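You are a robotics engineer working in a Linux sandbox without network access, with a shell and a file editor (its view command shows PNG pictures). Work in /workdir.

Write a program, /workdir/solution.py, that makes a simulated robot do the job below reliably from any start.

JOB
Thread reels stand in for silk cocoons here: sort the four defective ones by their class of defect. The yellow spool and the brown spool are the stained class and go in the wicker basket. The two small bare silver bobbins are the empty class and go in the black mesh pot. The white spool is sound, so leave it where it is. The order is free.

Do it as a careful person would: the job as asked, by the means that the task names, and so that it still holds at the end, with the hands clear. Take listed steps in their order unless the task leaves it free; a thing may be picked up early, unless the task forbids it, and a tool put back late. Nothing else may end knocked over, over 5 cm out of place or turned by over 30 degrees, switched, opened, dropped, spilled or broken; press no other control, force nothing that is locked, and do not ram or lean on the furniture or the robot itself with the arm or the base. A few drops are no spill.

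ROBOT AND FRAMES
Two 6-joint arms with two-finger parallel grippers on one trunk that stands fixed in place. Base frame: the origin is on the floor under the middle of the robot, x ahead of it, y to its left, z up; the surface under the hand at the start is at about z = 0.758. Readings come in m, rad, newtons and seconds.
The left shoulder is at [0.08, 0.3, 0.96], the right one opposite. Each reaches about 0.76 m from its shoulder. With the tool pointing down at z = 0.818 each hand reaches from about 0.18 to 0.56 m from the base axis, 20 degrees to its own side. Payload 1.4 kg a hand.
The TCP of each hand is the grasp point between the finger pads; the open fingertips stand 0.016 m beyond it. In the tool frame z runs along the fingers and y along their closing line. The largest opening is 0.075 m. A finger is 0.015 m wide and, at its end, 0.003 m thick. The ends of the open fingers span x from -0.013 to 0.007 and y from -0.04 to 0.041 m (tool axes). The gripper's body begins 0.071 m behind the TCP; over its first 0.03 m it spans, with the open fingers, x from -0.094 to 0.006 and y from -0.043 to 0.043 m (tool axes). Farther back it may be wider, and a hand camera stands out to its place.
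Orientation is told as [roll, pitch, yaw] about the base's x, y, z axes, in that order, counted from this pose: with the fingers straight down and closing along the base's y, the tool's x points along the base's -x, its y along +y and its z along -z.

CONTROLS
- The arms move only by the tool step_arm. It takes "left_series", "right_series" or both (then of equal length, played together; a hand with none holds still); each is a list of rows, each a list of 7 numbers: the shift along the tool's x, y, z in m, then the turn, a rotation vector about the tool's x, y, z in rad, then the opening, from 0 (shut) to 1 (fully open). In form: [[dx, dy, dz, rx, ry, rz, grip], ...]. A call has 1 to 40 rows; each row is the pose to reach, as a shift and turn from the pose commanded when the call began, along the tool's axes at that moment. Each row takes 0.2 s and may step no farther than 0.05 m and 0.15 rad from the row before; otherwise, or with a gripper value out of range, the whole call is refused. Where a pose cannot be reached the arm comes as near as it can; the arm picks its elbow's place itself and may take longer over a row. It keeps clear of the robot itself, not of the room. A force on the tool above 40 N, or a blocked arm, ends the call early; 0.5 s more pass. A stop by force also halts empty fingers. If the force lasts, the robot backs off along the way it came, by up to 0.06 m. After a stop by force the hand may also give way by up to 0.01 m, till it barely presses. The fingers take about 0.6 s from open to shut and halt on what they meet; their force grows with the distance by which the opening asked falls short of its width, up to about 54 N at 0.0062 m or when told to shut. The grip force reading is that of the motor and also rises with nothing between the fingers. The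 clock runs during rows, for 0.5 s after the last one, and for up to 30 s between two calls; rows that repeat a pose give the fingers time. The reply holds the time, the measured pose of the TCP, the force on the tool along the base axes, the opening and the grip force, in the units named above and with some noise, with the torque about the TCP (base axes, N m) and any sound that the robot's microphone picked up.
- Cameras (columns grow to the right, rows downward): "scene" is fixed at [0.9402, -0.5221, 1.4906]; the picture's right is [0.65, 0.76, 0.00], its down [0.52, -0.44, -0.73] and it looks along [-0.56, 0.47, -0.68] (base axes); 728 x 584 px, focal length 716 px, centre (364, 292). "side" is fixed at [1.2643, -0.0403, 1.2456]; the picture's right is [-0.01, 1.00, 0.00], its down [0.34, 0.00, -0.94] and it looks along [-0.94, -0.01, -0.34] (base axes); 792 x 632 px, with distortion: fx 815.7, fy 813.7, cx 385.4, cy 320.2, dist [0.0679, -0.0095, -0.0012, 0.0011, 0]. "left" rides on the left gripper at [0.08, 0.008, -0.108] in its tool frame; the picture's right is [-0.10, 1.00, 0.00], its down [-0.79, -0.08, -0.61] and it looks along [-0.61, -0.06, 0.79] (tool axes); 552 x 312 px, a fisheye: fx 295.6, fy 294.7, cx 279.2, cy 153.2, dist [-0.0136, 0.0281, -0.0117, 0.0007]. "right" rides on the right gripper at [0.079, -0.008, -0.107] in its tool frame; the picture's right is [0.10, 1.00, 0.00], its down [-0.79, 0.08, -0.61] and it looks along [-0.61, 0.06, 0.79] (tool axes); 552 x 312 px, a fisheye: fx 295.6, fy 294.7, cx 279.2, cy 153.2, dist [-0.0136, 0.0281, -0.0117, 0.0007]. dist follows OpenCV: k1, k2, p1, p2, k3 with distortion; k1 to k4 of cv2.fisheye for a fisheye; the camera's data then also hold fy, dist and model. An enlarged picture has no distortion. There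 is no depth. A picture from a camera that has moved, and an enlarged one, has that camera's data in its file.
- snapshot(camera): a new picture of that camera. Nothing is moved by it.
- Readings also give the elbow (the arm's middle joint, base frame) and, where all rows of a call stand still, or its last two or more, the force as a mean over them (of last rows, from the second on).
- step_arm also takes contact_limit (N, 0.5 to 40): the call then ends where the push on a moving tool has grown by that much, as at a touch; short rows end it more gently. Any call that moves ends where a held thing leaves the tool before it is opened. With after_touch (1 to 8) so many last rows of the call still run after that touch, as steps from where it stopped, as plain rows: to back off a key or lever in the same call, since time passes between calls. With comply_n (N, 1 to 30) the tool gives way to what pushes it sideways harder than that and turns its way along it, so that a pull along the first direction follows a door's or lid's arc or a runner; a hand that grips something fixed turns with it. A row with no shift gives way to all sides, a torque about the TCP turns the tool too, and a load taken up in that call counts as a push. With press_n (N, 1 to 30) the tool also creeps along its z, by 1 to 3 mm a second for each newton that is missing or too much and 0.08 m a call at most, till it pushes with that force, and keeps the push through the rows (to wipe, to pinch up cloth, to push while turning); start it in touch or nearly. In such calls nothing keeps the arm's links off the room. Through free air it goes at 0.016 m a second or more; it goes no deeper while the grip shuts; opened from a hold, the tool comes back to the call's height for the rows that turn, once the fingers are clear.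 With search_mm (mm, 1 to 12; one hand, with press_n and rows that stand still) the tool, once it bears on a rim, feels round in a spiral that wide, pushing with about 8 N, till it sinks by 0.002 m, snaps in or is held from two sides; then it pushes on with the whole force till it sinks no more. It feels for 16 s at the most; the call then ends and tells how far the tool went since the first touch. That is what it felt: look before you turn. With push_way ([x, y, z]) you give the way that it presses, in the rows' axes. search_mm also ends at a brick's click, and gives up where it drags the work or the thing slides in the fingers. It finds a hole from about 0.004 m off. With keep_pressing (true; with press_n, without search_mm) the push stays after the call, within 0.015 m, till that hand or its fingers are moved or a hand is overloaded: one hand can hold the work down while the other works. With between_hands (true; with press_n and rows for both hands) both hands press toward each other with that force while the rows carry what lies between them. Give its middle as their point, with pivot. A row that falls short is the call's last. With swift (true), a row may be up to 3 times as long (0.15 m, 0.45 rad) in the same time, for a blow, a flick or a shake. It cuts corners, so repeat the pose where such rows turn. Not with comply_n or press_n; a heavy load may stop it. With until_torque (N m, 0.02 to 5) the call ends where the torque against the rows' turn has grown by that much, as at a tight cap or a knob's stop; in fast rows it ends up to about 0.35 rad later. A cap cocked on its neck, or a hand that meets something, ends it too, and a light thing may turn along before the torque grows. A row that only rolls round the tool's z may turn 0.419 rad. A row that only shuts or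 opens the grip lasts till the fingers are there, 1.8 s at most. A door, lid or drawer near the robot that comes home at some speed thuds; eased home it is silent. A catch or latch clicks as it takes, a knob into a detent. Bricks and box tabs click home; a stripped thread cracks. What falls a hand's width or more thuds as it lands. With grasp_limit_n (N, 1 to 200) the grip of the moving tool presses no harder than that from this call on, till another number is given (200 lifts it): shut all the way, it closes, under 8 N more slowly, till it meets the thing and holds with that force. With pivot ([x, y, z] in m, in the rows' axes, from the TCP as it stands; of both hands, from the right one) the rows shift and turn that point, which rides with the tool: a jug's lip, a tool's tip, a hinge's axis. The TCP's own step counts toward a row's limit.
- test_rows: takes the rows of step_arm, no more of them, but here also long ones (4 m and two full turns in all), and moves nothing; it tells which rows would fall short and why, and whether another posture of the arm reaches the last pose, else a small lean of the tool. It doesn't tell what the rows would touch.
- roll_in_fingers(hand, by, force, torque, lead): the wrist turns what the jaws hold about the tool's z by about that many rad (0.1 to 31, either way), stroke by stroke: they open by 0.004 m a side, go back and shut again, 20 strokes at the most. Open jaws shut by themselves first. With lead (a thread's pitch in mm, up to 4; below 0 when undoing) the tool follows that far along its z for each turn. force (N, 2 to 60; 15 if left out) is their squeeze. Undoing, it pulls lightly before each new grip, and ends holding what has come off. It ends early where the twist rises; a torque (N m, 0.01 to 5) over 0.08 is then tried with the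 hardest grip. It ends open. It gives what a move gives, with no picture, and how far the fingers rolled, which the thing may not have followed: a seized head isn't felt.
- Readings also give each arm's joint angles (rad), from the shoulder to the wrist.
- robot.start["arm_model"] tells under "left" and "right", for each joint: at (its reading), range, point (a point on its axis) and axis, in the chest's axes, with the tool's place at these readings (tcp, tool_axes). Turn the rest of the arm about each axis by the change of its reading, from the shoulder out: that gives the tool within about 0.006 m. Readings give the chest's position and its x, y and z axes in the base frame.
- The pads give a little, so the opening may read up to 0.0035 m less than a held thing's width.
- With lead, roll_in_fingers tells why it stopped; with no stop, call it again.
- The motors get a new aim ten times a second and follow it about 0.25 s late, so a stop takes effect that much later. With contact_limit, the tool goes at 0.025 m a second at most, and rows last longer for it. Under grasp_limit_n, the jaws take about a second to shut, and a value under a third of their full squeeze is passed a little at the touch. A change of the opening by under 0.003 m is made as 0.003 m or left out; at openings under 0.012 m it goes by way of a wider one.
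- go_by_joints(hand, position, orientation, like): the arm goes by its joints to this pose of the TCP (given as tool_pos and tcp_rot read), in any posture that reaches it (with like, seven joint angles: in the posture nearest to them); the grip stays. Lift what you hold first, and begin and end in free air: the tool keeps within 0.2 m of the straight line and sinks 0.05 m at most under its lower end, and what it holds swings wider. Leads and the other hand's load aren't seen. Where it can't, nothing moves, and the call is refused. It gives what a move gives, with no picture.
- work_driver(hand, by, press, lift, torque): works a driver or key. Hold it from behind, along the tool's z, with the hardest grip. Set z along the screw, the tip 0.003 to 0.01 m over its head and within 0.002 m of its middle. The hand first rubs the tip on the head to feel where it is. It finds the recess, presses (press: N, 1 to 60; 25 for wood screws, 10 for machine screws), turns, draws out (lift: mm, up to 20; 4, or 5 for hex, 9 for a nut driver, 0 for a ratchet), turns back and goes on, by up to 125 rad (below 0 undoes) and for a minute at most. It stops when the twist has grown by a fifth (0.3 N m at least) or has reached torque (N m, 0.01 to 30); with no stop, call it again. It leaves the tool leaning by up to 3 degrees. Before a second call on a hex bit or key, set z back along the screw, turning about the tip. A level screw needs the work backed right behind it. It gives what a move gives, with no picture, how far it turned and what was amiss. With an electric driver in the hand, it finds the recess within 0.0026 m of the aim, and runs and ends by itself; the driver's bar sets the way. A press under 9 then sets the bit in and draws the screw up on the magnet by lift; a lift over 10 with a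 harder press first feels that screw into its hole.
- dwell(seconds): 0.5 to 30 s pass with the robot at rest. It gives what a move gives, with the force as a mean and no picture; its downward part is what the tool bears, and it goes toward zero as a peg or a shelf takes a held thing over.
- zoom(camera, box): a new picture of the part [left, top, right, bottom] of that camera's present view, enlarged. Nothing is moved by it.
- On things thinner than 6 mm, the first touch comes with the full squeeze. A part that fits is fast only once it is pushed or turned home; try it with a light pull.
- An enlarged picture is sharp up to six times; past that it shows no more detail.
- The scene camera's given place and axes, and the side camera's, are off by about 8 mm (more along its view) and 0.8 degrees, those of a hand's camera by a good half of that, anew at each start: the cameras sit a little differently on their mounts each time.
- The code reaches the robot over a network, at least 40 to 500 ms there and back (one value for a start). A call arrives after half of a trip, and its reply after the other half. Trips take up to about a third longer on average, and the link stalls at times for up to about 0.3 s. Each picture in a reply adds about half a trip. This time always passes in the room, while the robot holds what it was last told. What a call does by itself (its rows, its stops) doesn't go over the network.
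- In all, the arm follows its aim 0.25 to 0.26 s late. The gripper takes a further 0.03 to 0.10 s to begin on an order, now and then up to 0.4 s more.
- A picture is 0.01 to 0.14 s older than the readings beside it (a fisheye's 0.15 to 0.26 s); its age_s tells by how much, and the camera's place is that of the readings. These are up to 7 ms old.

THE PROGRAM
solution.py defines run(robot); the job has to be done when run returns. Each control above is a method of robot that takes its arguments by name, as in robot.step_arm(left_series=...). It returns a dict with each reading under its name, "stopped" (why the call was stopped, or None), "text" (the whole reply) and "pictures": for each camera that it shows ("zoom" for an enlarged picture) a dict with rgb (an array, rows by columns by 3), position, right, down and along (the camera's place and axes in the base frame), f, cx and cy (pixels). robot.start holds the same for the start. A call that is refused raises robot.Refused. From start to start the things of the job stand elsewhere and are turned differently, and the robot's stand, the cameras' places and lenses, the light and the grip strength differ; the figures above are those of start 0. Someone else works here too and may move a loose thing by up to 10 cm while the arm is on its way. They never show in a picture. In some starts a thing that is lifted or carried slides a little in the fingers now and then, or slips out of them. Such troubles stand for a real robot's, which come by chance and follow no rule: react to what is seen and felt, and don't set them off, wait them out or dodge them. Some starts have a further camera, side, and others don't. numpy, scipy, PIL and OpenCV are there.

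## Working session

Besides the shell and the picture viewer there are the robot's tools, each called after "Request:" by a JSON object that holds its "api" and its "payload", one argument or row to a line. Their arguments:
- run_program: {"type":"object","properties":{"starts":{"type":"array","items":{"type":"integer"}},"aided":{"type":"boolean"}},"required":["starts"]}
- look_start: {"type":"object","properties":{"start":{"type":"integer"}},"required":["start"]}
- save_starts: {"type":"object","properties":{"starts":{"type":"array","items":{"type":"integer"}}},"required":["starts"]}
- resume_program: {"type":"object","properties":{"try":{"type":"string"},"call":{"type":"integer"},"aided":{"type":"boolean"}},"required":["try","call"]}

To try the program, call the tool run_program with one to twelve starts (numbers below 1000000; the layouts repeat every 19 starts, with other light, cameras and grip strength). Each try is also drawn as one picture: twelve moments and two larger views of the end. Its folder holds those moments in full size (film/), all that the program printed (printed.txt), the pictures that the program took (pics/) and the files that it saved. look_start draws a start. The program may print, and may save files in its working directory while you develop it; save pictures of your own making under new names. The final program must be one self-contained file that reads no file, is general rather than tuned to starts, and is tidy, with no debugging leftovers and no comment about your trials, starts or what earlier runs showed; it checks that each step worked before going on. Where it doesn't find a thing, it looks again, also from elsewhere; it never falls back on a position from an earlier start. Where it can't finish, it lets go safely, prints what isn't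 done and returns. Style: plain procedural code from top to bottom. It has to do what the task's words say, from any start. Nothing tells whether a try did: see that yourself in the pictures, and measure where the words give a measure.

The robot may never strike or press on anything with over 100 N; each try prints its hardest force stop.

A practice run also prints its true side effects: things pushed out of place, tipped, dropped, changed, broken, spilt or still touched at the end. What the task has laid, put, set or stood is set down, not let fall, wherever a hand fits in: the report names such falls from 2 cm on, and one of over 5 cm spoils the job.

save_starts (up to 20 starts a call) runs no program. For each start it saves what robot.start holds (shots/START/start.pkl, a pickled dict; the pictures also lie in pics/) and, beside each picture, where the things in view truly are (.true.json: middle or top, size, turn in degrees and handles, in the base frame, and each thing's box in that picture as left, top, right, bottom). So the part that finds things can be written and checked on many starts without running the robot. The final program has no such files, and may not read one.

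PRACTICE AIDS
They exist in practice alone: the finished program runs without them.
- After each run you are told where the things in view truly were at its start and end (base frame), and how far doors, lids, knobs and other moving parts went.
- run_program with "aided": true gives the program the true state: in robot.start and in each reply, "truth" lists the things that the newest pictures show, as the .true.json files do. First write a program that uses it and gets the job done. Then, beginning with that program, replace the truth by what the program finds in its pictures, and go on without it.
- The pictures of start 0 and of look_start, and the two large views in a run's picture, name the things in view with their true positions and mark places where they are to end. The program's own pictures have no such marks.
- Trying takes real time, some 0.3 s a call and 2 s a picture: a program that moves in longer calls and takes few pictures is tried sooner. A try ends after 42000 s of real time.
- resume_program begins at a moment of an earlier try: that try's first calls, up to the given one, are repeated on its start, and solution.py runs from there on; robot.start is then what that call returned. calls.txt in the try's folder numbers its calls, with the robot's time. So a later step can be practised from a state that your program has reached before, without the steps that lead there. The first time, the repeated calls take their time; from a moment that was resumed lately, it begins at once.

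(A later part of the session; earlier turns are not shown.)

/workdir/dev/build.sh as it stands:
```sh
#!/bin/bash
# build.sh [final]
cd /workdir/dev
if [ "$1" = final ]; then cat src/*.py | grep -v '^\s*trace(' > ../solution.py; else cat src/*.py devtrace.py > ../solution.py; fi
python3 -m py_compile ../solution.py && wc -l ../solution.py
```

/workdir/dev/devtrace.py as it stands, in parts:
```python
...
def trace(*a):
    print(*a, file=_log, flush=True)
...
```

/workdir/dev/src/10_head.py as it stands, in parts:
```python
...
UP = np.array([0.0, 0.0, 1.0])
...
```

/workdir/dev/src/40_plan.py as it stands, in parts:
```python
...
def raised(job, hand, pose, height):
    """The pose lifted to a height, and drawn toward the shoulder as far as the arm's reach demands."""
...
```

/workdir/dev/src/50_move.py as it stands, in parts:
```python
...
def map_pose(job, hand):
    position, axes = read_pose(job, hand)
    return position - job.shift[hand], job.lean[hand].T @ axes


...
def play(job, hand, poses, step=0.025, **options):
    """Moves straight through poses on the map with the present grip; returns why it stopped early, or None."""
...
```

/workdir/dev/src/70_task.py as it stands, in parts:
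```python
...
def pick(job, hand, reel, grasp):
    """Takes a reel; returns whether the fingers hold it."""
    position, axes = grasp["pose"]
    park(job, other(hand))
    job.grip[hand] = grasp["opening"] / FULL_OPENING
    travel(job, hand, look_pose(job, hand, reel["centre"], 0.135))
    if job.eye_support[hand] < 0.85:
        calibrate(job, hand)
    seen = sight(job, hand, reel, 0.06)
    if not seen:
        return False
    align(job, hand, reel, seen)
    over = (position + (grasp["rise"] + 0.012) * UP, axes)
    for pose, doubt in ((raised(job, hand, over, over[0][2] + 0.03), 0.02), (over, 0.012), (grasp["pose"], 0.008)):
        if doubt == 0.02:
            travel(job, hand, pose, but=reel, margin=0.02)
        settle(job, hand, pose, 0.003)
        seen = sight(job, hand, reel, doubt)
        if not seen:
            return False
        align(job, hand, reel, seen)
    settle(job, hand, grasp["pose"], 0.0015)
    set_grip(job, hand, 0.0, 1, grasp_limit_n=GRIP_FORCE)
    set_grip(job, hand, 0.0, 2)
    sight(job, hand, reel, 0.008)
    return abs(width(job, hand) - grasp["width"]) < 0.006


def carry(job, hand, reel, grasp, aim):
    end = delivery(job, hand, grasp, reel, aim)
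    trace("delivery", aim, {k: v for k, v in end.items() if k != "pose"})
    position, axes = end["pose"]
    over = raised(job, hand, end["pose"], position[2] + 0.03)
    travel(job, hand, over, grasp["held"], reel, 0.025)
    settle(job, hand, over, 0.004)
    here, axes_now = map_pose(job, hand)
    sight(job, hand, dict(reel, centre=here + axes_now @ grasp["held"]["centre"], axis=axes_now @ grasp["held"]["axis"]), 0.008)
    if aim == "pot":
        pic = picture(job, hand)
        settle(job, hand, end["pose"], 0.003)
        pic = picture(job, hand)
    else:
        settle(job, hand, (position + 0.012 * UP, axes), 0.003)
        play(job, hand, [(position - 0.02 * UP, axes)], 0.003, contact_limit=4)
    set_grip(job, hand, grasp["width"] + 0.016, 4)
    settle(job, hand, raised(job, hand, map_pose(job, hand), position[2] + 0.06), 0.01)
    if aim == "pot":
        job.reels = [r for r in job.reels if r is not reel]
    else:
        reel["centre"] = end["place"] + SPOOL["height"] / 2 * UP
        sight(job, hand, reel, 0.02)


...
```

View /workdir/runs/007_start0/film.png

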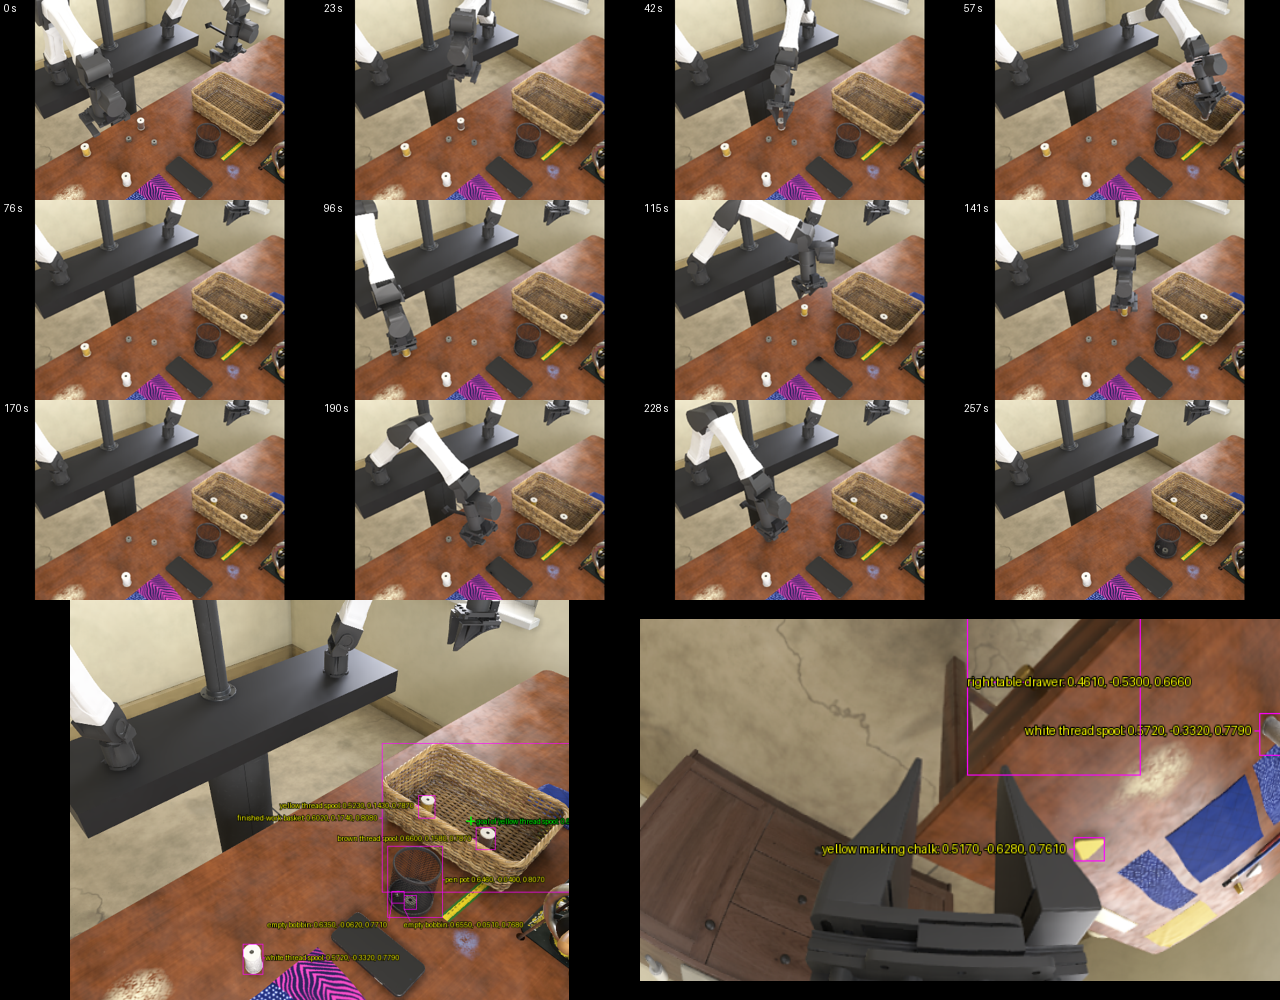

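```bash
cd /workdir/runs/007_start0; grep -v "fits\|\[call" log.txt | sed -n '108,400p' | sed "s/{'size.*//" | cut -c1-170; grep -m1 "stopped in row" log.txt | cut -c100-; cat printed.txt; head -50 calls.txt | tail -14 | cut -c1-200
```

```text
play left 126.6 to [0.352  0.0202 0.909 ] miss [1.  1.1 3.5] F [-0.2, 1.3, -1.2] w 0.0518  
sight left yellow spool doubt 0.06 ('dev', array([-4.4, -5.9, -9.5]), 'axis', array([ 0.004, -0.011,  1.   ]), '0.97')
align left shift [-8.1  3.4 -1.4] lean [-2.6 -1.6  0. ]
play left 129.2 to [ 0.4183 -0.0434  0.8599] miss [-1.   1.3 -0.9] F [-3.6, 5.4, -0.4] w 0.0518  
play left 130.3 to [ 0.4183 -0.0434  0.8599] miss [ 0.6 -0.7 -0.2] F [-3.9, 4.1, -1.2] w 0.0518  
sight left yellow spool doubt 0.02 ('dev', array([ 1.6, -0.7,  1.7]), 'axis', array([ 0.005, -0.009,  1.   ]), '0.91')
align left shift [-6.3  2.3  0.3] lean [-2.2 -1.4  0. ]
play left 132.3 to [ 0.4183 -0.0434  0.8299] miss [ 0.5 -1.   4.7] F [0.7, -1.2, 1.9] w 0.0518  
play left 133.4 to [ 0.4183 -0.0434  0.8299] miss [-0.1 -0.5  0.2] F [-0.6, 0.3, 1.2] w 0.0518  
sight left yellow spool doubt 0.012 ('dev', array([ 0.1, -0.5,  0.1]), 'axis', array([ 0.001, -0.001,  1.   ]), '0.96')
align left shift [-6.1  1.7  0.4] lean [-2.2 -1.4  0. ]
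play left 135.6 to [ 0.4183 -0.0434  0.7909] miss [ 0.1 -0.5 -1. ] F [-0.3, -0.1, 2.4] w 0.0518  
sight left yellow spool doubt 0.008 ('dev', array([-0.1,  0. ,  0.1]), 'axis', array([-0.   ,  0.001,  1.   ]), '0.99')
align left shift [-6.2  1.8  0.6] lean [-2.2 -1.4  0. ]
play left 137.3 to [ 0.4183 -0.0434  0.7909] miss [-0.8  0.4 -3.3] F [0.4, 0.2, 0.2] w 0.0518  
play left 138.4 to [ 0.4183 -0.0434  0.7909] miss [-1.1  1.  -1.9] F [-4.4, 4.6, 0.2] w 0.0518  
play left 139.5 to [ 0.4183 -0.0434  0.7909] miss [ 0.1  0.2 -2.6] F [1.1, 0.5, -0.2] w 0.0518  
play left 140.6 to [ 0.4183 -0.0434  0.7909] miss [-0.7  1.  -2.2] F [5.1, -4.7, -1.2] w 0.0518  
play left 141.7 to [ 0.4183 -0.0434  0.7909] miss [-0.7  0.8 -0.8] F [-1.0, -0.1, -2.0] w 0.0518  
grip left 0.0 w 0.0268 16.0 
grip left 0.0 w 0.0268 16.5 
sight left yellow spool doubt 0.008 ('dev', array([0.8, 0.3, 1.1]), 'axis', array([-0.002,  0.001,  1.   ]), '0.99')
delivery basket {'place': array([0.5351, 0.1377, 0.766 ]), 'cost': np.float64(2.932121363558416), 'gap': np.float64(0.03569870998898096)}
   TRUTH yellow thread spool [ 0.413 -0.034  0.92 ] 
play left 148.7 to [ 0.4145 -0.0386  0.9255] miss [ 0.8 -1.3  4.9] F [-1.9, 2.7, -1.8] w 0.0268  
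   TRUTH yellow thread spool [0.527 0.14  0.823] 
play left 152.2 to [0.5328 0.1377 0.8289] miss [-1.  -0.2  2.5] F [-10.2, 2.9, -0.8] w 0.0268  
play left 153.2 to [0.5328 0.1377 0.8289] miss [-0.4 -1.   1.7] F [-4.2, 2.1, 0.6] w 0.0268  
sight left yellow spool doubt 0.008 ('dev', array([1.2, 0. , 1.5]), 'axis', array([-0.013,  0.002,  1.   ]), '0.93')
   TRUTH yellow thread spool [0.529 0.14  0.805] 
play left 155.0 to [0.5328 0.1377 0.8109] miss [ 1.  -0.4  2.8] F [0.3, -1.4, 1.2] w 0.0268  
   TRUTH yellow thread spool [0.527 0.141 0.803] 
play left 156.1 to [0.5328 0.1377 0.7789] miss [-1.3 -0.2 32.5] F [-7.0, 2.7, -0.2] w 0.0268 stopped in row 2 (left hand): the force on the tool changed by as much as was
   TRUTH yellow thread spool [0.523 0.143 0.787] 
grip left 0.044 w 0.0437 0.0 
play left 160.3 to [0.5313 0.1366 0.8589] miss [-1.8  1.8 -8.8] F [-7.6, 2.3, -2.9] w 0.0437  
sight left yellow spool doubt 0.02 ('dev', array([-3.6,  3.8, -0.4]), 'axis', array([-0.011, -0.03 ,  1.   ]), '0.88')
plan bobbin [ 0.507 -0.182  0.764] [(np.float64(4.2), 'right', 15, 'pot'), (np.float64(5.5), 'left', 45, 'pot'), (np.float64(14.1), 'right', 15, 'table'), (np.float64(14.
play left 165.0 to [0.5182 0.1423 0.925 ] miss [ 1.9 -0.9  1.1] F [-2.2, 0.3, -2.6] w 0.0437  
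play left 170.1 to [0.244  0.5522 0.9294] miss [-1.4 -0.7  4.8] F [-2.2, -4.0, -0.6] w 0.0437  
play right 174.6 to [ 0.4163 -0.2064  0.909 ] miss [-1.2  1.   1.8] F [-5.1, -1.6, -1.2] w 0.0439  
sight right bobbin doubt 0.06 ('dev', array([1.9, 9.3, 1.8]), 'axis', array([0.005, 0.   , 1.   ]), '0.93')
align right shift [ 0.  23.9 -1. ] lean [-1.4  0.3  0. ]
play right 177.5 to [ 0.5043 -0.1832  0.8291] miss [-2.5 -3.8  2.2] F [-5.4, -2.0, 0.3] w 0.0439  
play right 178.6 to [ 0.5043 -0.1832  0.8291] miss [3.2 0.9 0.5] F [-1.6, -1.3, 1.4] w 0.0439  
play right 179.7 to [ 0.5043 -0.1832  0.8291] miss [ 2.2  0.  -1.1] F [2.1, 0.4, 0.4] w 0.0439  
sight right bobbin doubt 0.02 ('dev', array([ 1. , -2.9, -0.5]), 'axis', array([-0.008, -0.004,  1.   ]), '1.00')
align right shift [ 0.7 20.8 -1.5] lean [-1.2  0.   0. ]
play right 181.7 to [ 0.5043 -0.1832  0.7991] miss [0.1 2.2 4.1] F [-0.1, -1.0, 0.8] w 0.0439  
play right 182.8 to [ 0.5043 -0.1832  0.7991] miss [ 0.1  1.  -0.2] F [1.1, 0.9, 2.0] w 0.0439  
sight right bobbin doubt 0.012 ('dev', array([ 0.4, -1.9, -0.1]), 'axis', array([ 0.002, -0.004,  1.   ]), '1.00')
align right shift [ 1.2 18.9 -1.6] lean [-1.   0.1  0. ]
play right 184.6 to [ 0.5043 -0.1832  0.7771] miss [0.9 0.2 0.3] F [-4.6, -0.2, 2.2] w 0.0439  
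sight right bobbin doubt 0.008 ('dev', array([-0.9, -0.3,  0.4]), 'axis', array([-0.022, -0.006,  1.   ]), '1.00')
align right shift [ 0.1 18.5 -1.2] lean [-0.8 -0.8  0. ]
play right 186.3 to [ 0.5043 -0.1832  0.7771] miss [ 2.   0.6 -0. ] F [3.6, 2.0, 3.0] w 0.0437  
play right 187.4 to [ 0.5043 -0.1832  0.7771] miss [ 1.8  0.6 -0. ] F [4.2, 1.4, 1.5] w 0.0437  
play right 188.5 to [ 0.5043 -0.1832  0.7771] miss [ 1.6  0.4 -0.1] F [4.0, 1.9, 3.3] w 0.0439  
play right 189.6 to [ 0.5043 -0.1832  0.7771] miss [-1.2 -0.  -0.5] F [-4.6, -0.6, 1.8] w 0.0439  
grip right 0.0 w 0.0194 16.0 
grip right 0.0 w 0.0193 16.8 
sight right bobbin doubt 0.008 ('dev', array([-0.2,  1.1, -0.3]), 'axis', array([-0.006, -0.006,  1.   ]), '0.94')
delivery pot {'cost': np.float64(2.965619449019235), 'tilt': np.float64(0.7853981633974483), 'height': np.float64(0.08600000000000002)}
   TRUTH empty bobbin [ 0.502 -0.165  0.881] 
play right 196.7 to [ 0.5015 -0.183   0.9118] miss [ -3.5  -1.4 -17.1] F [2.0, 1.0, -2.0] w 0.0194  
   TRUTH empty bobbin [ 0.507 -0.164  0.904] 
play right 197.8 to [ 0.5015 -0.183   0.9118] miss [ 1.2 -0.7  6. ] F [6.1, 3.2, 0.9] w 0.0194  
   TRUTH empty bobbin [ 0.654 -0.036  0.889] 
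play right 200.6 to [ 0.6438 -0.0563  0.8837] miss [ 2.1  0.3 16.2] F [6.9, 3.3, 1.6] w 0.0194  
   TRUTH empty bobbin [ 0.65  -0.037  0.866] 
play right 201.9 to [ 0.6438 -0.0563  0.8837] miss [-2.  -0.9 -7. ] F [2.8, 0.9, 1.0] w 0.0194  
   TRUTH empty bobbin [ 0.653 -0.036  0.874] 
play right 203.0 to [ 0.6438 -0.0563  0.8837] miss [0.5 0.2 2. ] F [-0.5, -1.1, 0.6] w 0.0194  
sight right bobbin doubt 0.008 ('dev', array([1.2, 0.6, 1.5]), 'axis', array([-0.477, -0.196,  0.857]), '0.95')
   TRUTH empty bobbin [ 0.651 -0.037  0.845] 
play right 205.2 to [ 0.6438 -0.0563  0.8537] miss [-0.8 -0.2  2.5] F [-1.4, -1.9, 1.5] w 0.0194  
   TRUTH empty bobbin [ 0.636 -0.055  0.771] 
grip right 0.036 w 0.0364 0.0 
play right 209.0 to [ 0.643  -0.0563  0.9137] miss [ 0.9  0.1 -9.8] F [1.5, 1.0, -0.5] w 0.0364  
plan bobbin [ 0.435 -0.245  0.764] [(np.float64(4.2), 'right', 15, 'pot'), (np.float64(5.5), 'left', 45, 'pot'), (np.float64(14.1), 'right', 15, 'table'), (np.float64(14.
play right 215.3 to [ 0.342  -0.2585  0.909 ] miss [1.6 1.6 1.1] F [3.2, 1.4, 0.8] w 0.0445  
sight right bobbin doubt 0.06 ('dev', array([-3.5,  1.5, -2. ]), 'axis', array([0.015, 0.001, 1.   ]), '0.91')
align right shift [-1.8 20.1 -2.3] lean [-0.8 -0.2  0. ]
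play right 217.9 to [ 0.432  -0.2452  0.8291] miss [-5.2 -0.8  3. ] F [-4.5, -0.2, -0.5] w 0.0445  
play right 219.0 to [ 0.432  -0.2452  0.8291] miss [-0.7 -0.   0.1] F [-2.5, -0.8, 0.0] w 0.0445  
sight right bobbin doubt 0.02 ('dev', array([ 1.5, -2.3, -0.3]), 'axis', array([0.004, 0.004, 1.   ]), '0.99')
align right shift [-0.1 17.9 -2.6] lean [-1.  0.  0.]
play right 220.9 to [ 0.432  -0.2452  0.7991] miss [5.7 0.5 3.9] F [-1.7, -0.2, 1.2] w 0.0445  
play right 222.0 to [ 0.432  -0.2452  0.7991] miss [-0.1  0.  -1.3] F [0.6, -0.2, 1.1] w 0.0445  
sight right bobbin doubt 0.012 ('dev', array([-0.2,  0.7, -0.2]), 'axis', array([0.004, 0.003, 1.   ]), '1.00')
align right shift [-0.2 18.7 -2.8] lean [-1.1  0.2  0. ]
play right 223.8 to [ 0.432  -0.2452  0.7771] miss [ 0.  -1.4  1.1] F [2.7, 0.7, 0.9] w 0.0445  
sight right bobbin doubt 0.008 ('dev', array([-0.4, -0.8,  0.3]), 'axis', array([0.01, 0.  , 1.  ]), '1.00')
align right shift [-0.6 17.9 -2.5] lean [-1.1  0.6 -0. ]
play right 225.5 to [ 0.432  -0.2452  0.7771] miss [-0.1  0.5  0.1] F [-3.7, -1.2, 1.8] w 0.0445  
grip right 0.0 w 0.0191 16.4 
grip right 0.0 w 0.0191 16.1 
sight right bobbin doubt 0.008 ('dev', array([-0.4,  1.1,  0.5]), 'axis', array([-0.022, -0.005,  1.   ]), '1.00')
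delivery pot {'cost': np.float64(2.9956194490192347), 'tilt': np.float64(0.7853981633974483), 'height': np.float64(0.09200000000000001)}
   TRUTH empty bobbin [ 0.43  -0.227  0.886] 
play right 233.0 to [ 0.4319 -0.2441  0.9123] miss [ -2.8  -0.1 -12.5] F [0.5, 0.1, -1.9] w 0.0191  
   TRUTH empty bobbin [ 0.434 -0.226  0.898] 
play right 234.1 to [ 0.4319 -0.2441  0.9123] miss [ 0.8  0.9 -0.2] F [4.5, -0.3, -0.8] w 0.0191  
   TRUTH empty bobbin [ 0.647 -0.04   0.894] 
play right 238.1 to [ 0.6383 -0.0586  0.8897] miss [ 3.2 -0.  17.6] F [-7.8, -3.3, -1.3] w 0.0191  
   TRUTH empty bobbin [ 0.642 -0.04   0.876] 
play right 239.6 to [ 0.6383 -0.0586  0.8897] miss [-0.9 -0.8 -0.4] F [-11.7, -5.9, -0.8] w 0.0191  
sight right bobbin doubt 0.008 ('dev', array([-0.8, -0.3,  0.2]), 'axis', array([-0.479, -0.192,  0.856]), '0.95')
   TRUTH empty bobbin [ 0.643 -0.038  0.849] 
play right 241.9 to [ 0.6383 -0.0586  0.8597] miss [ 1.4 -1.   2.5] F [-5.2, -1.8, 1.0] w 0.0191  
   TRUTH empty bobbin [ 0.643 -0.04   0.843] 
play right 243.8 to [ 0.6383 -0.0586  0.8597] miss [-0.5  0.3 -2.2] F [2.5, 0.6, 0.2] w 0.0191  
   TRUTH empty bobbin [ 0.655 -0.051  0.768] 
   TRUTH empty bobbin [ 0.635 -0.062  0.771] 
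grip right 0.036 w 0.036 0.0 
play right 248.7 to [ 0.6356 -0.0616  0.9197] miss [ -0.5   0.8 -16.3] F [0.2, 0.0, -2.3] w 0.036  
play right 250.0 to [ 0.6356 -0.0616  0.9197] miss [-0.2  0.1 -0.4] F [1.9, 0.3, -1.8] w 0.036  
play right 256.4 to [ 0.2384 -0.5719  0.9325] miss [1.7 2.3 1.9] F [-1.0, 3.5, -1.5] w 0.036  
cpu 25
 in row 1 (left hand): the force on the tool changed by as much as was asked; the commanded pose now lies on the row's line, as far along as the tool got {'contact_limit': 4}
37 58.8 s step_arm
38 60.3 s step_arm
39 61.1 s step_arm
40 63.6 s step_arm
41 65.6 s step_arm
42 66.9 s step_arm
43 67.0 s zoom
44 70.4 s step_arm
45 76.3 s step_arm
46 79.2 s step_arm
47 79.3 s zoom
48 79.7 s zoom
49 82.1 s step_arm
50 83.2 s step_arm
```

```bash
cd /workdir/dev
python3 - <<'E'
p='src/70_task.py'; s=open(p).read()
s=s.replace("""        play(job, hand, [(position - 0.02 * UP, axes)], 0.003, contact_limit=4)
""","""        down = (-UP @ map_pose(job, hand)[1]).tolist()
        for _ in range(2):
            job.readings = job.robot.step_arm(**{hand + "_series": [[0] * 6 + [0.0]] * 8}, press_n=2, push_way=down)
            trace("press", ((map_pose(job, hand)[0] - position) * 1e3).round(1), job.readings[hand + "_force"], job.readings["stopped"], job.readings["text"][:300].replace("\\n", " | "))
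""")
s=s.replace("""(raised(job, hand, over, over[0][2] + 0.03), 0.02)""","""(raised(job, hand, (over[0] + axes @ [0.018, 0, -0.024], axes), over[0][2] + 0.025), 0.02)""")
open(p,'w').write(s)
E
./build.sh
```

```text
948 ../solution.py
```

Request:
{"api": "run_program", "payload": {
  "starts": [1,2,3,4,5,6],
  "aided": true
}}

```text
start 1: the program ran to its end; ended at 149 s after 100 calls; force stops 0; side effects: none; picture: runs/008_start1/film.png
truly, at the start (base frame, m): empty bobbin middle [0.558, -0.104, 0.764], turned -35.0 degrees; pen pot middle [0.552, -0.02, 0.807], turned 93.0 degrees; empty bobbin middle [0.403, -0.078, 0.764], turned 104.0 degrees; brown thread spool middle [0.451, -0.084, 0.779], turned 126.0 degrees; finished-work basket middle [0.595, 0.245, 0.808], turned -49.0 degrees; yellow thread spool middle [0.414, -0.223, 0.779], turned 80.0 degrees; white thread spool middle [0.614, -0.11, 0.779], turned 5.0 degrees; middle table drawer middle [0.511, -0.2, 0.666], slid to 0.0 (shut 0.0, open 0.24); right table drawer middle [0.511, -0.48, 0.666], slid to 0.0 (shut 0.0, open 0.24); yellow marking chalk middle [0.567, -0.578, 0.761], turned -140.0 degrees; cut ankara piece middle [0.763, -0.257, 0.758], its own corners [[0.663, -0.182, 0.758], [0.664, -0.329, 0.758], [0.86, -0.329, 0.758], [0.859, -0.181, 0.759]], 100% lying open; mobile phone middle [0.735, -0.115, 0.762], turned -86.0 degrees; quilted lining piece middle [0.762, -0.426, 0.759], its own corners [[0.666, -0.346, 0.758], [0.658, -0.494, 0.758], [0.856, -0.505, 0.759], [0.863, -0.356, 0.759]], 100% lying open
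truly, at the end (base frame, m): empty bobbin middle [0.558, -0.104, 0.764], turned -35.0 degrees; pen pot middle [0.552, -0.02, 0.807], turned 93.0 degrees; empty bobbin middle [0.549, -0.039, 0.768], turned -143.0 degrees; brown thread spool middle [0.638, 0.188, 0.787], turned 132.0 degrees; finished-work basket middle [0.595, 0.245, 0.808], turned -49.0 degrees; yellow thread spool middle [0.539, 0.263, 0.787], turned 173.0 degrees; white thread spool middle [0.614, -0.11, 0.779], turned 5.0 degrees; mobile phone middle [0.735, -0.115, 0.762], turned -86.0 degrees; middle table drawer middle [0.511, -0.2, 0.666], slid to 0.0 (shut 0.0, open 0.24); cut ankara piece middle [0.763, -0.257, 0.758], its own corners [[0.663, -0.182, 0.758], [0.664, -0.329, 0.758], [0.86, -0.329, 0.758], [0.859, -0.181, 0.759]], 100% lying open; stitch length lever middle [0.898, 0.144, 0.829], turned to 22.0 degrees (shut 30.0, open -28.0); hand crank middle [0.95, 0.002, 0.956], turned to -0.0 degrees (shut 0.0, open 360.0); hand wheel middle [0.95, 0.081, 0.903], turned to -0.0 degrees (shut 0.0, open 360.0); stray button middle [0.905, -0.2, 0.76], turned -80.0 degrees
truly, parts that move: middle table drawer slides from 0 (shut) to 240 (open) mm: 0 at the start, 0 to 0 on the way, 0 at the end; right table drawer slides from 0 (shut) to 240 (open) mm: 0 at the start, 0 to 0 on the way, 0 at the end; stitch length lever turns from 30 (shut) to -28 (open) degrees: 22 at the start, 22 to 22 on the way, 22 at the end; winder spindle turns from 0 (shut) to 360 (open) degrees: 0 at the start, 0 to 0 on the way, 0 at the end; hand wheel turns from 0 (shut) to 360 (open) degrees: -0 at the start, -0 to -0 on the way, -0 at the end; bobbin winder lever turns from 0 (shut) to 50 (open) degrees: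 0 at the start, 0 to 0 on the way, 0 at the end; needle bar slides from -3 (shut) to 29 (open) mm: 7.7 at the start, 7.7 to 7.7 on the way, 7.7 at the end; hand crank turns from 0 (shut) to 360 (open) degrees: -0 at the start, -0 to -0 on the way, -0 at the end
EXC Traceback (most recent call last):
  File "solution.py", line 944, in run
    _run(_Spy(robot))
    ~~~~^^^^^^^^^^^^^
  File "solution.py", line 892, in run
    reel = next(r for r in job.reels if r["kind"] == kind)
StopIteration

start 2: the program ran to its end; ended at 238 s after 143 calls; force stops 0; side effects: none; picture: runs/008_start2/film.png
truly, at the start (base frame, m): empty bobbin middle [0.549, -0.064, 0.764], turned 151.0 degrees; pen pot middle [0.613, 0.035, 0.807], turned -23.0 degrees; empty bobbin middle [0.581, -0.222, 0.764], turned -66.0 degrees; brown thread spool middle [0.507, 0.077, 0.779], turned -150.0 degrees; finished-work basket middle [0.585, 0.34, 0.809], turned 86.0 degrees; yellow thread spool middle [0.532, -0.269, 0.779], turned -79.0 degrees; white thread spool middle [0.483, -0.229, 0.779], turned -178.0 degrees; middle table drawer middle [0.511, -0.2, 0.666], slid to 0.0 (shut 0.0, open 0.24); right table drawer middle [0.511, -0.48, 0.666], slid to 0.0 (shut 0.0, open 0.24); yellow marking chalk middle [0.567, -0.578, 0.761], turned -140.0 degrees; cut ankara piece middle [0.763, -0.257, 0.758], its own corners [[0.663, -0.182, 0.758], [0.664, -0.329, 0.758], [0.86, -0.329, 0.758], [0.859, -0.181, 0.759]], 100% lying open; mobile phone middle [0.735, -0.115, 0.762], turned -86.0 degrees; quilted lining piece middle [0.762, -0.426, 0.759], its own corners [[0.666, -0.346, 0.758], [0.658, -0.494, 0.758], [0.856, -0.505, 0.759], [0.863, -0.356, 0.759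]], 100% lying open
truly, at the end (base frame, m): empty bobbin middle [0.617, 0.026, 0.768], turned 161.0 degrees; pen pot middle [0.612, 0.035, 0.807], turned -23.0 degrees; empty bobbin middle [0.601, -0.151, 0.764], turned -63.0 degrees; brown thread spool middle [0.552, 0.358, 0.788], turned -118.0 degrees; finished-work basket middle [0.585, 0.34, 0.809], turned 86.0 degrees; yellow thread spool middle [0.543, 0.282, 0.788], turned 5.0 degrees; white thread spool middle [0.483, -0.229, 0.779], turned -178.0 degrees; middle table drawer middle [0.511, -0.2, 0.666], slid to 0.0 (shut 0.0, open 0.24); cut ankara piece middle [0.763, -0.257, 0.758], its own corners [[0.663, -0.182, 0.758], [0.664, -0.329, 0.758], [0.86, -0.329, 0.758], [0.859, -0.181, 0.759]], 100% lying open; mobile phone middle [0.735, -0.115, 0.762], turned -86.0 degrees; right table drawer middle [0.511, -0.48, 0.666], slid to 0.0 (shut 0.0, open 0.24); quilted lining piece middle [0.762, -0.426, 0.759], its own corners [[0.666, -0.346, 0.758], [0.658, -0.494, 0.758], [0.856, -0.505, 0.759], [0.863, -0.356, 0.759]], 100% lying open; yellow marking chalk middle [0.567, -0.578, 0.761], turned -140.0 degrees; stray button middle [0.905, -0.2, 0.76], turned -80.0 degrees; pencil middle [0.905, -0.3, 0.762], turned -87.0 degrees
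truly, parts that move: middle table drawer slides from 0 (shut) to 240 (open) mm: 0 at the start, 0 to 0 on the way, 0 at the end; right table drawer slides from 0 (shut) to 240 (open) mm: 0 at the start, 0 to 0 on the way, 0 at the end; stitch length lever turns from 30 (shut) to -28 (open) degrees: 22 at the start, 22 to 22 on the way, 22 at the end; winder spindle turns from 0 (shut) to 360 (open) degrees: 0 at the start, 0 to 0 on the way, 0 at the end; hand wheel turns from 0 (shut) to 360 (open) degrees: -0 at the start, -0 to -0 on the way, -0 at the end; needle bar slides from -3 (shut) to 29 (open) mm: 7.7 at the start, 7.7 to 7.7 on the way, 7.7 at the end; presser foot slides from 0 (shut) to 10 (open) mm: 1 at the start, 1 to 1 on the way, 1 at the end; thread tension dial turns from -120 (shut) to 120 (open) degrees: 0 at the start, 0 to 0 on the way, 0 at the end
no pick bobbin

start 3: the program ran to its end; ended at 16 s after 10 calls; force stops 0; side effects: none; picture: runs/008_start3/film.png
truly, at the start (base frame, m): empty bobbin middle [0.589, -0.075, 0.764], turned 126.0 degrees; pen pot middle [0.634, 0.04, 0.807], turned -19.0 degrees; empty bobbin middle [0.56, -0.123, 0.764], turned 157.0 degrees; brown thread spool middle [0.509, -0.073, 0.779], turned -170.0 degrees; finished-work basket middle [0.611, 0.256, 0.808], turned -171.0 degrees; yellow thread spool middle [0.524, -0.338, 0.779], turned 80.0 degrees; white thread spool middle [0.572, -0.283, 0.779], turned -54.0 degrees; middle table drawer middle [0.561, -0.2, 0.666], slid to 0.0 (shut 0.0, open 0.24); right table drawer middle [0.561, -0.48, 0.666], slid to 0.0 (shut 0.0, open 0.24); yellow marking chalk middle [0.617, -0.578, 0.761], turned -140.0 degrees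; cut ankara piece middle [0.813, -0.257, 0.758], its own corners [[0.713, -0.182, 0.758], [0.714, -0.329, 0.758], [0.91, -0.329, 0.758], [0.909, -0.181, 0.759]], 100% lying open; mobile phone middle [0.785, -0.115, 0.762], turned -86.0 degrees
truly, at the end (base frame, m): empty bobbin middle [0.589, -0.075, 0.764], turned 126.0 degrees; pen pot middle [0.634, 0.04, 0.807], turned -19.0 degrees; empty bobbin middle [0.56, -0.123, 0.764], turned 157.0 degrees; brown thread spool middle [0.509, -0.073, 0.779], turned -170.0 degrees; finished-work basket middle [0.611, 0.256, 0.808], turned -171.0 degrees; yellow thread spool middle [0.524, -0.338, 0.779], turned 80.0 degrees; white thread spool middle [0.572, -0.283, 0.779], turned -54.0 degrees; yellow marking chalk middle [0.617, -0.578, 0.761], turned -140.0 degrees; right table drawer middle [0.561, -0.48, 0.666], slid to 0.0 (shut 0.0, open 0.24)
truly, parts that move: middle table drawer slides from 0 (shut) to 240 (open) mm: 0 at the start, 0 to 0 on the way, 0 at the end; right table drawer slides from 0 (shut) to 240 (open) mm: 0 at the start, 0 to 0 on the way, 0 at the end
EXC Traceback (most recent call last):
  File "solution.py", line 944, in run
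    _run(_Spy(robot))
    ~~~~^^^^^^^^^^^^^
  File "solution.py", line 892, in run
    reel = next(r for r in job.reels if r["kind"] == kind)
StopIteration

start 4: the program ran to its end; ended at 231 s after 147 calls; force stops 0; side effects: none; picture: runs/008_start4/film.png
truly, at the start (base frame, m): empty bobbin middle [0.517, -0.34, 0.764], turned 164.0 degrees; pen pot middle [0.677, -0.078, 0.807], turned -123.0 degrees; empty bobbin middle [0.539, -0.095, 0.764], turned 90.0 degrees; brown thread spool middle [0.517, -0.201, 0.779], turned 170.0 degrees; finished-work basket middle [0.584, 0.194, 0.808], turned 109.0 degrees; yellow thread spool middle [0.506, -0.42, 0.779], turned 129.0 degrees; white thread spool middle [0.677, -0.318, 0.779], turned 31.0 degrees; right table drawer middle [0.561, -0.58, 0.666], slid to 0.0 (shut 0.0, open 0.24)
truly, at the end (base frame, m): empty bobbin middle [0.517, -0.34, 0.764], turned 164.0 degrees; pen pot middle [0.677, -0.078, 0.807], turned -123.0 degrees; empty bobbin middle [0.466, -0.061, 0.764], turned 90.0 degrees; brown thread spool middle [0.548, 0.227, 0.787], turned -171.0 degrees; finished-work basket middle [0.584, 0.194, 0.808], turned 109.0 degrees; yellow thread spool middle [0.578, 0.154, 0.787], turned 179.0 degrees; white thread spool middle [0.677, -0.318, 0.779], turned 31.0 degrees; middle table drawer middle [0.561, -0.3, 0.666], slid to 0.0 (shut 0.0, open 0.24); mobile phone middle [0.785, -0.215, 0.762], turned -86.0 degrees; cut ankara piece middle [0.813, -0.357, 0.758], its own corners [[0.713, -0.282, 0.758], [0.714, -0.429, 0.758], [0.91, -0.429, 0.758], [0.909, -0.281, 0.759]], 100% lying open; left table drawer middle [0.561, 0.7, 0.666], slid to 0.0 (shut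 0.0, open 0.24)
truly, parts that move: right table drawer slides from 0 (shut) to 240 (open) mm: 0 at the start, 0 to 0 on the way, 0 at the end; left table drawer slides from 0 (shut) to 240 (open) mm: 0 at the start, 0 to 0 on the way, 0 at the end; middle table drawer slides from 0 (shut) to 240 (open) mm: 0 at the start, 0 to 0 on the way, 0 at the end; stitch length lever turns from 30 (shut) to -28 (open) degrees: 22 at the start, 22 to 22 on the way, 22 at the end; winder spindle turns from 0 (shut) to 360 (open) degrees: 0 at the start, 0 to 0 on the way, 0 at the end
no pick bobbin

start 5: the program ran to its end; ended at 13 s after 10 calls; force stops 0; side effects: none; picture: runs/008_start5/film.png
truly, at the start (base frame, m): empty bobbin middle [0.481, -0.13, 0.764], turned -129.0 degrees; pen pot middle [0.6, 0.027, 0.807], turned -174.0 degrees; empty bobbin middle [0.513, -0.031, 0.764], turned 103.0 degrees; brown thread spool middle [0.5, 0.093, 0.779], turned -92.0 degrees; finished-work basket middle [0.571, 0.331, 0.808], turned -15.0 degrees; yellow thread spool middle [0.483, -0.222, 0.779], turned -11.0 degrees; white thread spool middle [0.566, -0.157, 0.779], turned -105.0 degrees; middle table drawer middle [0.561, -0.2, 0.666], slid to 0.0 (shut 0.0, open 0.24); right table drawer middle [0.561, -0.48, 0.666], slid to 0.0 (shut 0.0, open 0.24); yellow marking chalk middle [0.617, -0.578, 0.761], turned -140.0 degrees; cut ankara piece middle [0.813, -0.257, 0.758], its own corners [[0.713, -0.182, 0.758], [0.714, -0.329, 0.758], [0.91, -0.329, 0.758], [0.909, -0.181, 0.759]], 100% lying open; mobile phone middle [0.785, -0.115, 0.762], turned -86.0 degrees; quilted lining piece middle [0.812, -0.426, 0.759], its own corners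 [[0.716, -0.346, 0.758], [0.708, -0.494, 0.758], [0.906, -0.505, 0.759], [0.913, -0.356, 0.759]], 100% lying open
truly, at the end (base frame, m): empty bobbin middle [0.481, -0.13, 0.764], turned -129.0 degrees; pen pot middle [0.6, 0.027, 0.807], turned -174.0 degrees; empty bobbin middle [0.513, -0.031, 0.764], turned 103.0 degrees; brown thread spool middle [0.5, 0.093, 0.779], turned -92.0 degrees; finished-work basket middle [0.571, 0.331, 0.808], turned -15.0 degrees; yellow thread spool middle [0.483, -0.222, 0.779], turned -11.0 degrees; white thread spool middle [0.566, -0.157, 0.779], turned -105.0 degrees; yellow marking chalk middle [0.617, -0.578, 0.761], turned -140.0 degrees; right table drawer middle [0.561, -0.48, 0.666], slid to 0.0 (shut 0.0, open 0.24)
truly, parts that move: middle table drawer slides from 0 (shut) to 240 (open) mm: 0 at the start, 0 to 0 on the way, 0 at the end; right table drawer slides from 0 (shut) to 240 (open) mm: 0 at the start, 0 to 0 on the way, 0 at the end
EXC Traceback (most recent call last):
  File "solution.py", line 944, in run
    _run(_Spy(robot))
    ~~~~^^^^^^^^^^^^^
  File "solution.py", line 892, in run
    reel = next(r for r in job.reels if r["kind"] == kind)
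StopIteration

start 6: the program ran to its end; ended at 38 s after 28 calls; force stops 0; side effects: brown spool is still touched; picture: runs/008_start6/film.png
truly, at the start (base frame, m): empty bobbin middle [0.483, -0.413, 0.764], turned 21.0 degrees; pen pot middle [0.574, -0.137, 0.807], turned -167.0 degrees; empty bobbin middle [0.392, -0.266, 0.764], turned -75.0 degrees; brown thread spool middle [0.496, -0.182, 0.779], turned 12.0 degrees; finished-work basket middle [0.623, 0.122, 0.808], turned -106.0 degrees; yellow thread spool middle [0.466, -0.264, 0.779], turned -72.0 degrees; white thread spool middle [0.593, -0.256, 0.779], turned -29.0 degrees; right table drawer middle [0.511, -0.58, 0.666], slid to 0.0 (shut 0.0, open 0.24); yellow marking chalk middle [0.567, -0.678, 0.761], turned -140.0 degrees
truly, at the end (base frame, m): empty bobbin middle [0.483, -0.413, 0.764], turned 21.0 degrees; pen pot middle [0.574, -0.137, 0.807], turned -167.0 degrees; empty bobbin middle [0.392, -0.266, 0.764], turned -75.0 degrees; brown thread spool middle [0.496, -0.182, 0.78], turned 13.0 degrees; finished-work basket middle [0.623, 0.122, 0.808], turned -106.0 degrees; yellow thread spool middle [0.466, -0.264, 0.779], turned -72.0 degrees; white thread spool middle [0.593, -0.256, 0.779], turned -29.0 degrees; middle table drawer middle [0.511, -0.3, 0.666], slid to 0.0 (shut 0.0, open 0.24); mobile phone middle [0.735, -0.215, 0.762], turned -86.0 degrees; cut ankara piece middle [0.763, -0.357, 0.758], its own corners [[0.663, -0.282, 0.758], [0.664, -0.429, 0.758], [0.86, -0.429, 0.758], [0.859, -0.281, 0.759]], 100% lying open; left table drawer middle [0.511, 0.7, 0.666], slid to 0.0 (shut 0.0, open 0.24); stray button middle [0.905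, -0.3, 0.76], turned -80.0 degrees; quilted lining piece middle [0.762, -0.526, 0.759], its own corners [[0.666, -0.446, 0.758], [0.658, -0.594, 0.758], [0.856, -0.605, 0.759], [0.863, -0.456, 0.759]], 100% lying open
truly, parts that move: right table drawer slides from 0 (shut) to 240 (open) mm: 0 at the start, 0 to 0 on the way, 0 at the end; left table drawer slides from 0 (shut) to 240 (open) mm: 0 at the start, 0 to 0 on the way, 0 at the end; middle table drawer slides from 0 (shut) to 240 (open) mm: 0 at the start, 0 to 0 on the way, 0 at the end
EXC ry(job, hand, reel, grasp, aim)
    ~~~~~^^^^^^^^^^^^^^^^^^^^^^^^^^^^^
  File "solution.py", line 852, in carry
    trace("delivery", aim, {k: v for k, v in end.items() if k != "pose"})
                                             ^^^^^^^^^
AttributeError: 'NoneType' object has no attribute 'items'
```

```bash
cd /workdir/runs; for s in 1 3 5; do echo "== $s"; grep "fits scene\|sight scene\|^survey" 008_start$s/log.txt | sed 's/np.float64//g; s/array//g' | cut -c1-330; done; echo; grep -h "^press" 008_start*/log.txt | cut -c1-200 | head -16; for s in 2 4; do echo "== $s"; tail -12 008_start$s/log.txt | sed 's/np.float64//g; s/array//g' | cut -c1-200; done; grep "^plan" 008_start6/log.txt | sed 's/np.float64//g'
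```

```text
== 1
  fits scene [('bobbin', (1.0)), None, None, ('bobbin', (1.0))]
sight scene bobbin doubt 0.01 ('dev', ([-0.4,  0.7, -0.4]), 'axis', ([-0.   ,  0.001,  1.   ]), '1.00')
  fits scene [('yellow spool', (0.93)), None, None, ('yellow spool', (0.93))]
sight scene yellow spool doubt 0.01 ('dev', ([-0.4,  1.3,  0. ]), 'axis', ([0.002, 0.   , 1.   ]), '0.93')
  fits scene [('brown spool', (0.95)), None, None, ('brown spool', (0.94))]
sight scene brown spool doubt 0.01 ('dev', ([-0.6,  0.3, -0.8]), 'axis', ([0.001, 0.001, 1.   ]), '0.95')
  fits scene [('white spool', (0.87)), None, None, ('white spool', (0.87))]
sight scene white spool doubt 0.01 ('dev', ([-0.4,  0.6, -0.9]), 'axis', ([0.001, 0.002, 1.   ]), '0.87')
  fits scene [None, None, None, None]
sight scene bobbin doubt 0.01 None
survey [0.5928 0.2308 2.2864] [ 0.549 -0.03   0.758] [('bobbin', [0.4, -0.089, 0.764]), ('yellow spool', [0.41, -0.233, 0.78]), ('brown spool', [0.447, -0.095, 0.78]), ('white spool', [0.609, -0.123, 0.78])]
== 3
  fits scene [('white spool', (0.79)), None, None, ('white spool', (0.6))]
sight scene white spool doubt 0.01 ('dev', ([-0.3,  1.3, -0.4]), 'axis', ([-0.001, -0.001,  1.   ]), '0.79')
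  fits scene [('yellow spool', (0.61)), None, None, ('yellow spool', (0.57))]
sight scene yellow spool doubt 0.01 None
  fits scene [('brown spool', (0.65)), None, None, ('brown spool', (0.67))]
sight scene brown spool doubt 0.01 None
  fits scene [('bobbin', (1.0)), None, None, ('bobbin', (1.0))]
sight scene bobbin doubt 0.01 ('dev', ([-0.8,  0.8, -0.5]), 'axis', ([0.   , 0.001, 1.   ]), '1.00')
  fits scene [('bobbin', (0.83)), None, None, ('bobbin', (0.83))]
sight scene bobbin doubt 0.01 ('dev', ([-0.2,  1. , -0.7]), 'axis', ([-0.   ,  0.001,  1.   ]), '0.83')
survey [0.6056 0.2418 3.2529] [0.6285 0.0225 0.758 ] [('white spool', [0.562, -0.318, 0.78]), ('bobbin', [0.55, -0.15, 0.764]), ('bobbin', [0.58, -0.1, 0.764])]
== 5
  fits scene [('bobbin', (0.72)), None, None, ('bobbin', (0.72))]
sight scene bobbin doubt 0.01 ('dev', ([-0.8,  0.1, -0.2]), 'axis', ([0.   , 0.002, 1.   ]), '0.72')
  fits scene [('bobbin', (0.75)), None, None, ('bobbin', (0.75))]
sight scene bobbin doubt 0.01 ('dev', ([-0.7,  0.3, -0.2]), 'axis', ([0.   , 0.002, 1.   ]), '0.75')
  fits scene [None, None, None, ('white spool', (0.6))]
sight scene white spool doubt 0.01 None
  fits scene [('brown spool', (0.58)), None, None, ('brown spool', (0.55))]
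sight scene brown spool doubt 0.01 None
  fits scene [('yellow spool', (0.55)), None, None, ('yellow spool', (0.56))]
sight scene yellow spool doubt 0.01 None
survey [ 0.5701  0.3422 -0.2683] None [('bobbin', [0.484, -0.105, 0.764]), ('bobbin', [0.515, -0.01, 0.764])]

press [ 4.1 -1.  -7. ] [-0.8, -0.2, 0.9] None t: 52.8 | left_tool_pos: [0.631, 0.1906, 0.7984] | left_tcp_rot: [-0.002, -0.576, -0.655] | left_force: [-0.8, -0.2, 0.9] | left_mean force: [-1.21, 0.03,
press [ 7.2 -1.6 -7.6] [-4.5, 0.7, 4.5] None t: 55.0 | left_tool_pos: [0.6341, 0.19, 0.7978] | left_tcp_rot: [0.007, -0.588, -0.658] | left_force: [-4.5, 0.7, 4.5] | left_mean force: [-5.16, 0.41, 3.9
press [ 1.2 -0.7 -9.8] [-1.1, -0.4, 2.9] None t: 94.8 | left_tool_pos: [0.5381, 0.2613, 0.7995] | left_tcp_rot: [-0.07, -0.688, 0.7] | left_force: [-1.1, -0.4, 2.9] | left_mean force: [-0.74, -0.37, 3
press [  1.9  -0.2 -10.2] [-0.9, -0.2, 5.5] None t: 97.0 | left_tool_pos: [0.5388, 0.2618, 0.7991] | left_tcp_rot: [-0.072, -0.691, 0.703] | left_force: [-0.9, -0.2, 5.5] | left_mean force: [-1.0, -0.
press [ 0.1 -0.3  0.6] [0.9, 0.3, 4.0] None t: 60.2 | left_tool_pos: [0.5528, 0.3597, 0.7981] | left_tcp_rot: [-0.075, -0.314, 0.127] | left_force: [0.9, 0.3, 4.0] | left_mean force: [0.69, 0.45, 3.55
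press [ 0.2 -0.4  0.5] [1.1, 0.3, 4.5] None t: 62.6 | left_tool_pos: [0.5529, 0.3596, 0.798] | left_tcp_rot: [-0.075, -0.316, 0.127] | left_force: [1.1, 0.3, 4.5] | left_mean force: [0.95, 0.44, 4.36]
press [-0.7  0.2  1.1] [-3.0, -1.4, 2.9] None t: 111.1 | left_tool_pos: [0.2411, 0.5534, 0.9366] | left_tcp_rot: [-0.03, 0.064, 0.96] | left_force: [-0.2, -1.5, -1.2] | left_mean force: [-1.15, -1.88,
press [-0.7  0.2  1.2] [2.8, 2.4, 5.3] None t: 113.6 | left_tool_pos: [0.2411, 0.5534, 0.9366] | left_tcp_rot: [-0.03, 0.064, 0.96] | left_force: [0.4, -1.1, 0.4] | left_mean force: [-1.03, -1.96, -0.
press [ 4.4 -0.1 -0.2] [1.6, -0.2, 3.0] None t: 171.8 | left_tool_pos: [0.5407, 0.2837, 0.7981] | left_tcp_rot: [-0.066, -0.227, 0.111] | left_force: [1.6, -0.2, 3.0] | left_mean force: [-0.32, -0.39,
press [ 4.8 -0.5 -1.4] [-1.0, 0.1, 5.2] None t: 174.2 | left_tool_pos: [0.5411, 0.2833, 0.7969] | left_tcp_rot: [-0.066, -0.23, 0.11] | left_force: [-1.0, 0.1, 5.2] | left_mean force: [1.45, 0.08, 4.6
press [-0.8 -0.8  1.4] [0.4, 0.5, 4.8] None t: 49.2 | left_tool_pos: [0.24, 0.5538, 0.9325] | left_tcp_rot: [-0.009, -0.017, 0.958] | left_force: [-1.1, -2.1, -0.8] | left_mean force: [-1.06, -2.14, -
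press [-0.7 -0.9  1.4] [-0.1, 0.9, 5.0] None t: 51.5 | left_tool_pos: [0.24, 0.5538, 0.9325] | left_tcp_rot: [-0.009, -0.017, 0.958] | left_force: [-2.1, -1.3, -1.2] | left_mean force: [-1.23, -1.75, 
press [ 0.6  0.4 -5.4] [3.4, -1.8, 5.3] None t: 106.4 | left_tool_pos: [0.5439, 0.2265, 0.7939] | left_tcp_rot: [0.005, -0.286, 0.319] | left_force: [3.4, -1.8, 5.3] | left_mean force: [-0.57, -0.41, 
press [ 0.6  0.5 -5.4] [2.6, -0.3, 5.9] None t: 108.7 | left_tool_pos: [0.5439, 0.2266, 0.7939] | left_tcp_rot: [0.005, -0.286, 0.319] | left_force: [2.6, -0.3, 5.9] | left_mean force: [2.98, -1.12, 5
press [0.9 0.6 2.1] [0.7, 0.4, 4.5] None t: 153.6 | left_tool_pos: [0.2379, 0.5533, 0.9322] | left_tcp_rot: [-0.022, -0.042, 0.967] | left_force: [-1.3, -1.5, -0.8] | left_mean force: [-1.33, -2.3, -0
press [1.  0.6 2.1] [2.9, 1.2, 5.0] None t: 155.9 | left_tool_pos: [0.2379, 0.5534, 0.9322] | left_tcp_rot: [-0.022, -0.042, 0.967] | left_force: [-1.7, -2.1, -0.6] | left_mean force: [-1.24, -2.37, -
== 2
   TRUTH empty bobbin [0.618 0.026 0.768] {'size': [0.02, 0.02, 0.012], 'yaw': 162.0}
grip left 0.036 w 0.0362 0.1 
play left 223.3 to [0.6171 0.0506 0.9133] miss [ -1.3   0.9 -11.4] F [-4.4, 1.9, -1.3] w 0.0362  
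play left 224.5 to [0.6171 0.0506 0.9133] miss [ 0.4 -0.1  1.7] F [-2.6, 1.7, -1.2] w 0.0362  
plan bobbin [ 0.59  -0.207  0.764] [((4.4), 'right', 20, 'pot'), ((14.1), 'right', 20, 'table')]
play left 226.7 to [0.6111 0.0533 0.9299] miss [ 1.1 -0.7 -7.6] F [7.5, -4.5, 0.1] w 0.0362  
play left 233.1 to [0.2473 0.5681 0.9316] miss [-2.4 -1.5  6.2] F [-2.9, -3.2, -1.7] w 0.0362  
play right 237.4 to [ 0.497  -0.2234  0.909 ] miss [ 2.3 -3.5  4.6] F [-3.9, 0.3, 0.1] w 0.0441  
  [call 143 pic 38 zoom {'camera': 'right', 'box': [199.0, 43.0, 350.0, 193.0]}]
  fits right []
sight right bobbin doubt 0.06 None
cpu 21
== 4
  [call 144 pic 37 zoom {'camera': 'right', 'box': [200.0, 42.0, 345.0, 188.0]}]
  fits right [('bobbin', (1.0)), None, None, ('bobbin', (0.99))]
sight right bobbin doubt 0.06 ('dev', ([ 6.3, -5.1,  4.9]), 'axis', ([-0.014,  0.011,  1.   ]), '1.00')
align right shift [16.9 -2.   0.3] lean [-2.8  2.  -0. ]
   TRUTH empty bobbin [ 0.483 -0.069  0.764] {'size': [0.02, 0.02, 0.012], 'yaw': 89.0}
play right 229.5 to [ 0.4998 -0.1061  0.8243] miss [0.1 2.6 2.1] F [-0.2, -0.4, 0.6] w 0.0441  
   TRUTH empty bobbin [ 0.466 -0.061  0.764] {'size': [0.02, 0.02, 0.012], 'yaw': 90.0}
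play right 230.5 to [ 0.4998 -0.1061  0.8243] miss [-0.1  1.3  0.6] F [0.5, -0.7, 1.9] w 0.0441  
  [call 147 pic 38 zoom {'camera': 'right', 'box': [217.0, 37.0, 328.0, 149.0]}]
  fits right []
sight right bobbin doubt 0.02 None
cpu 21
plan brown spool [ 0.514 -0.208  0.78 ] [((13.9), 'right', 45, 'basket'), ((17.1), 'right', 30, 'table')]
```

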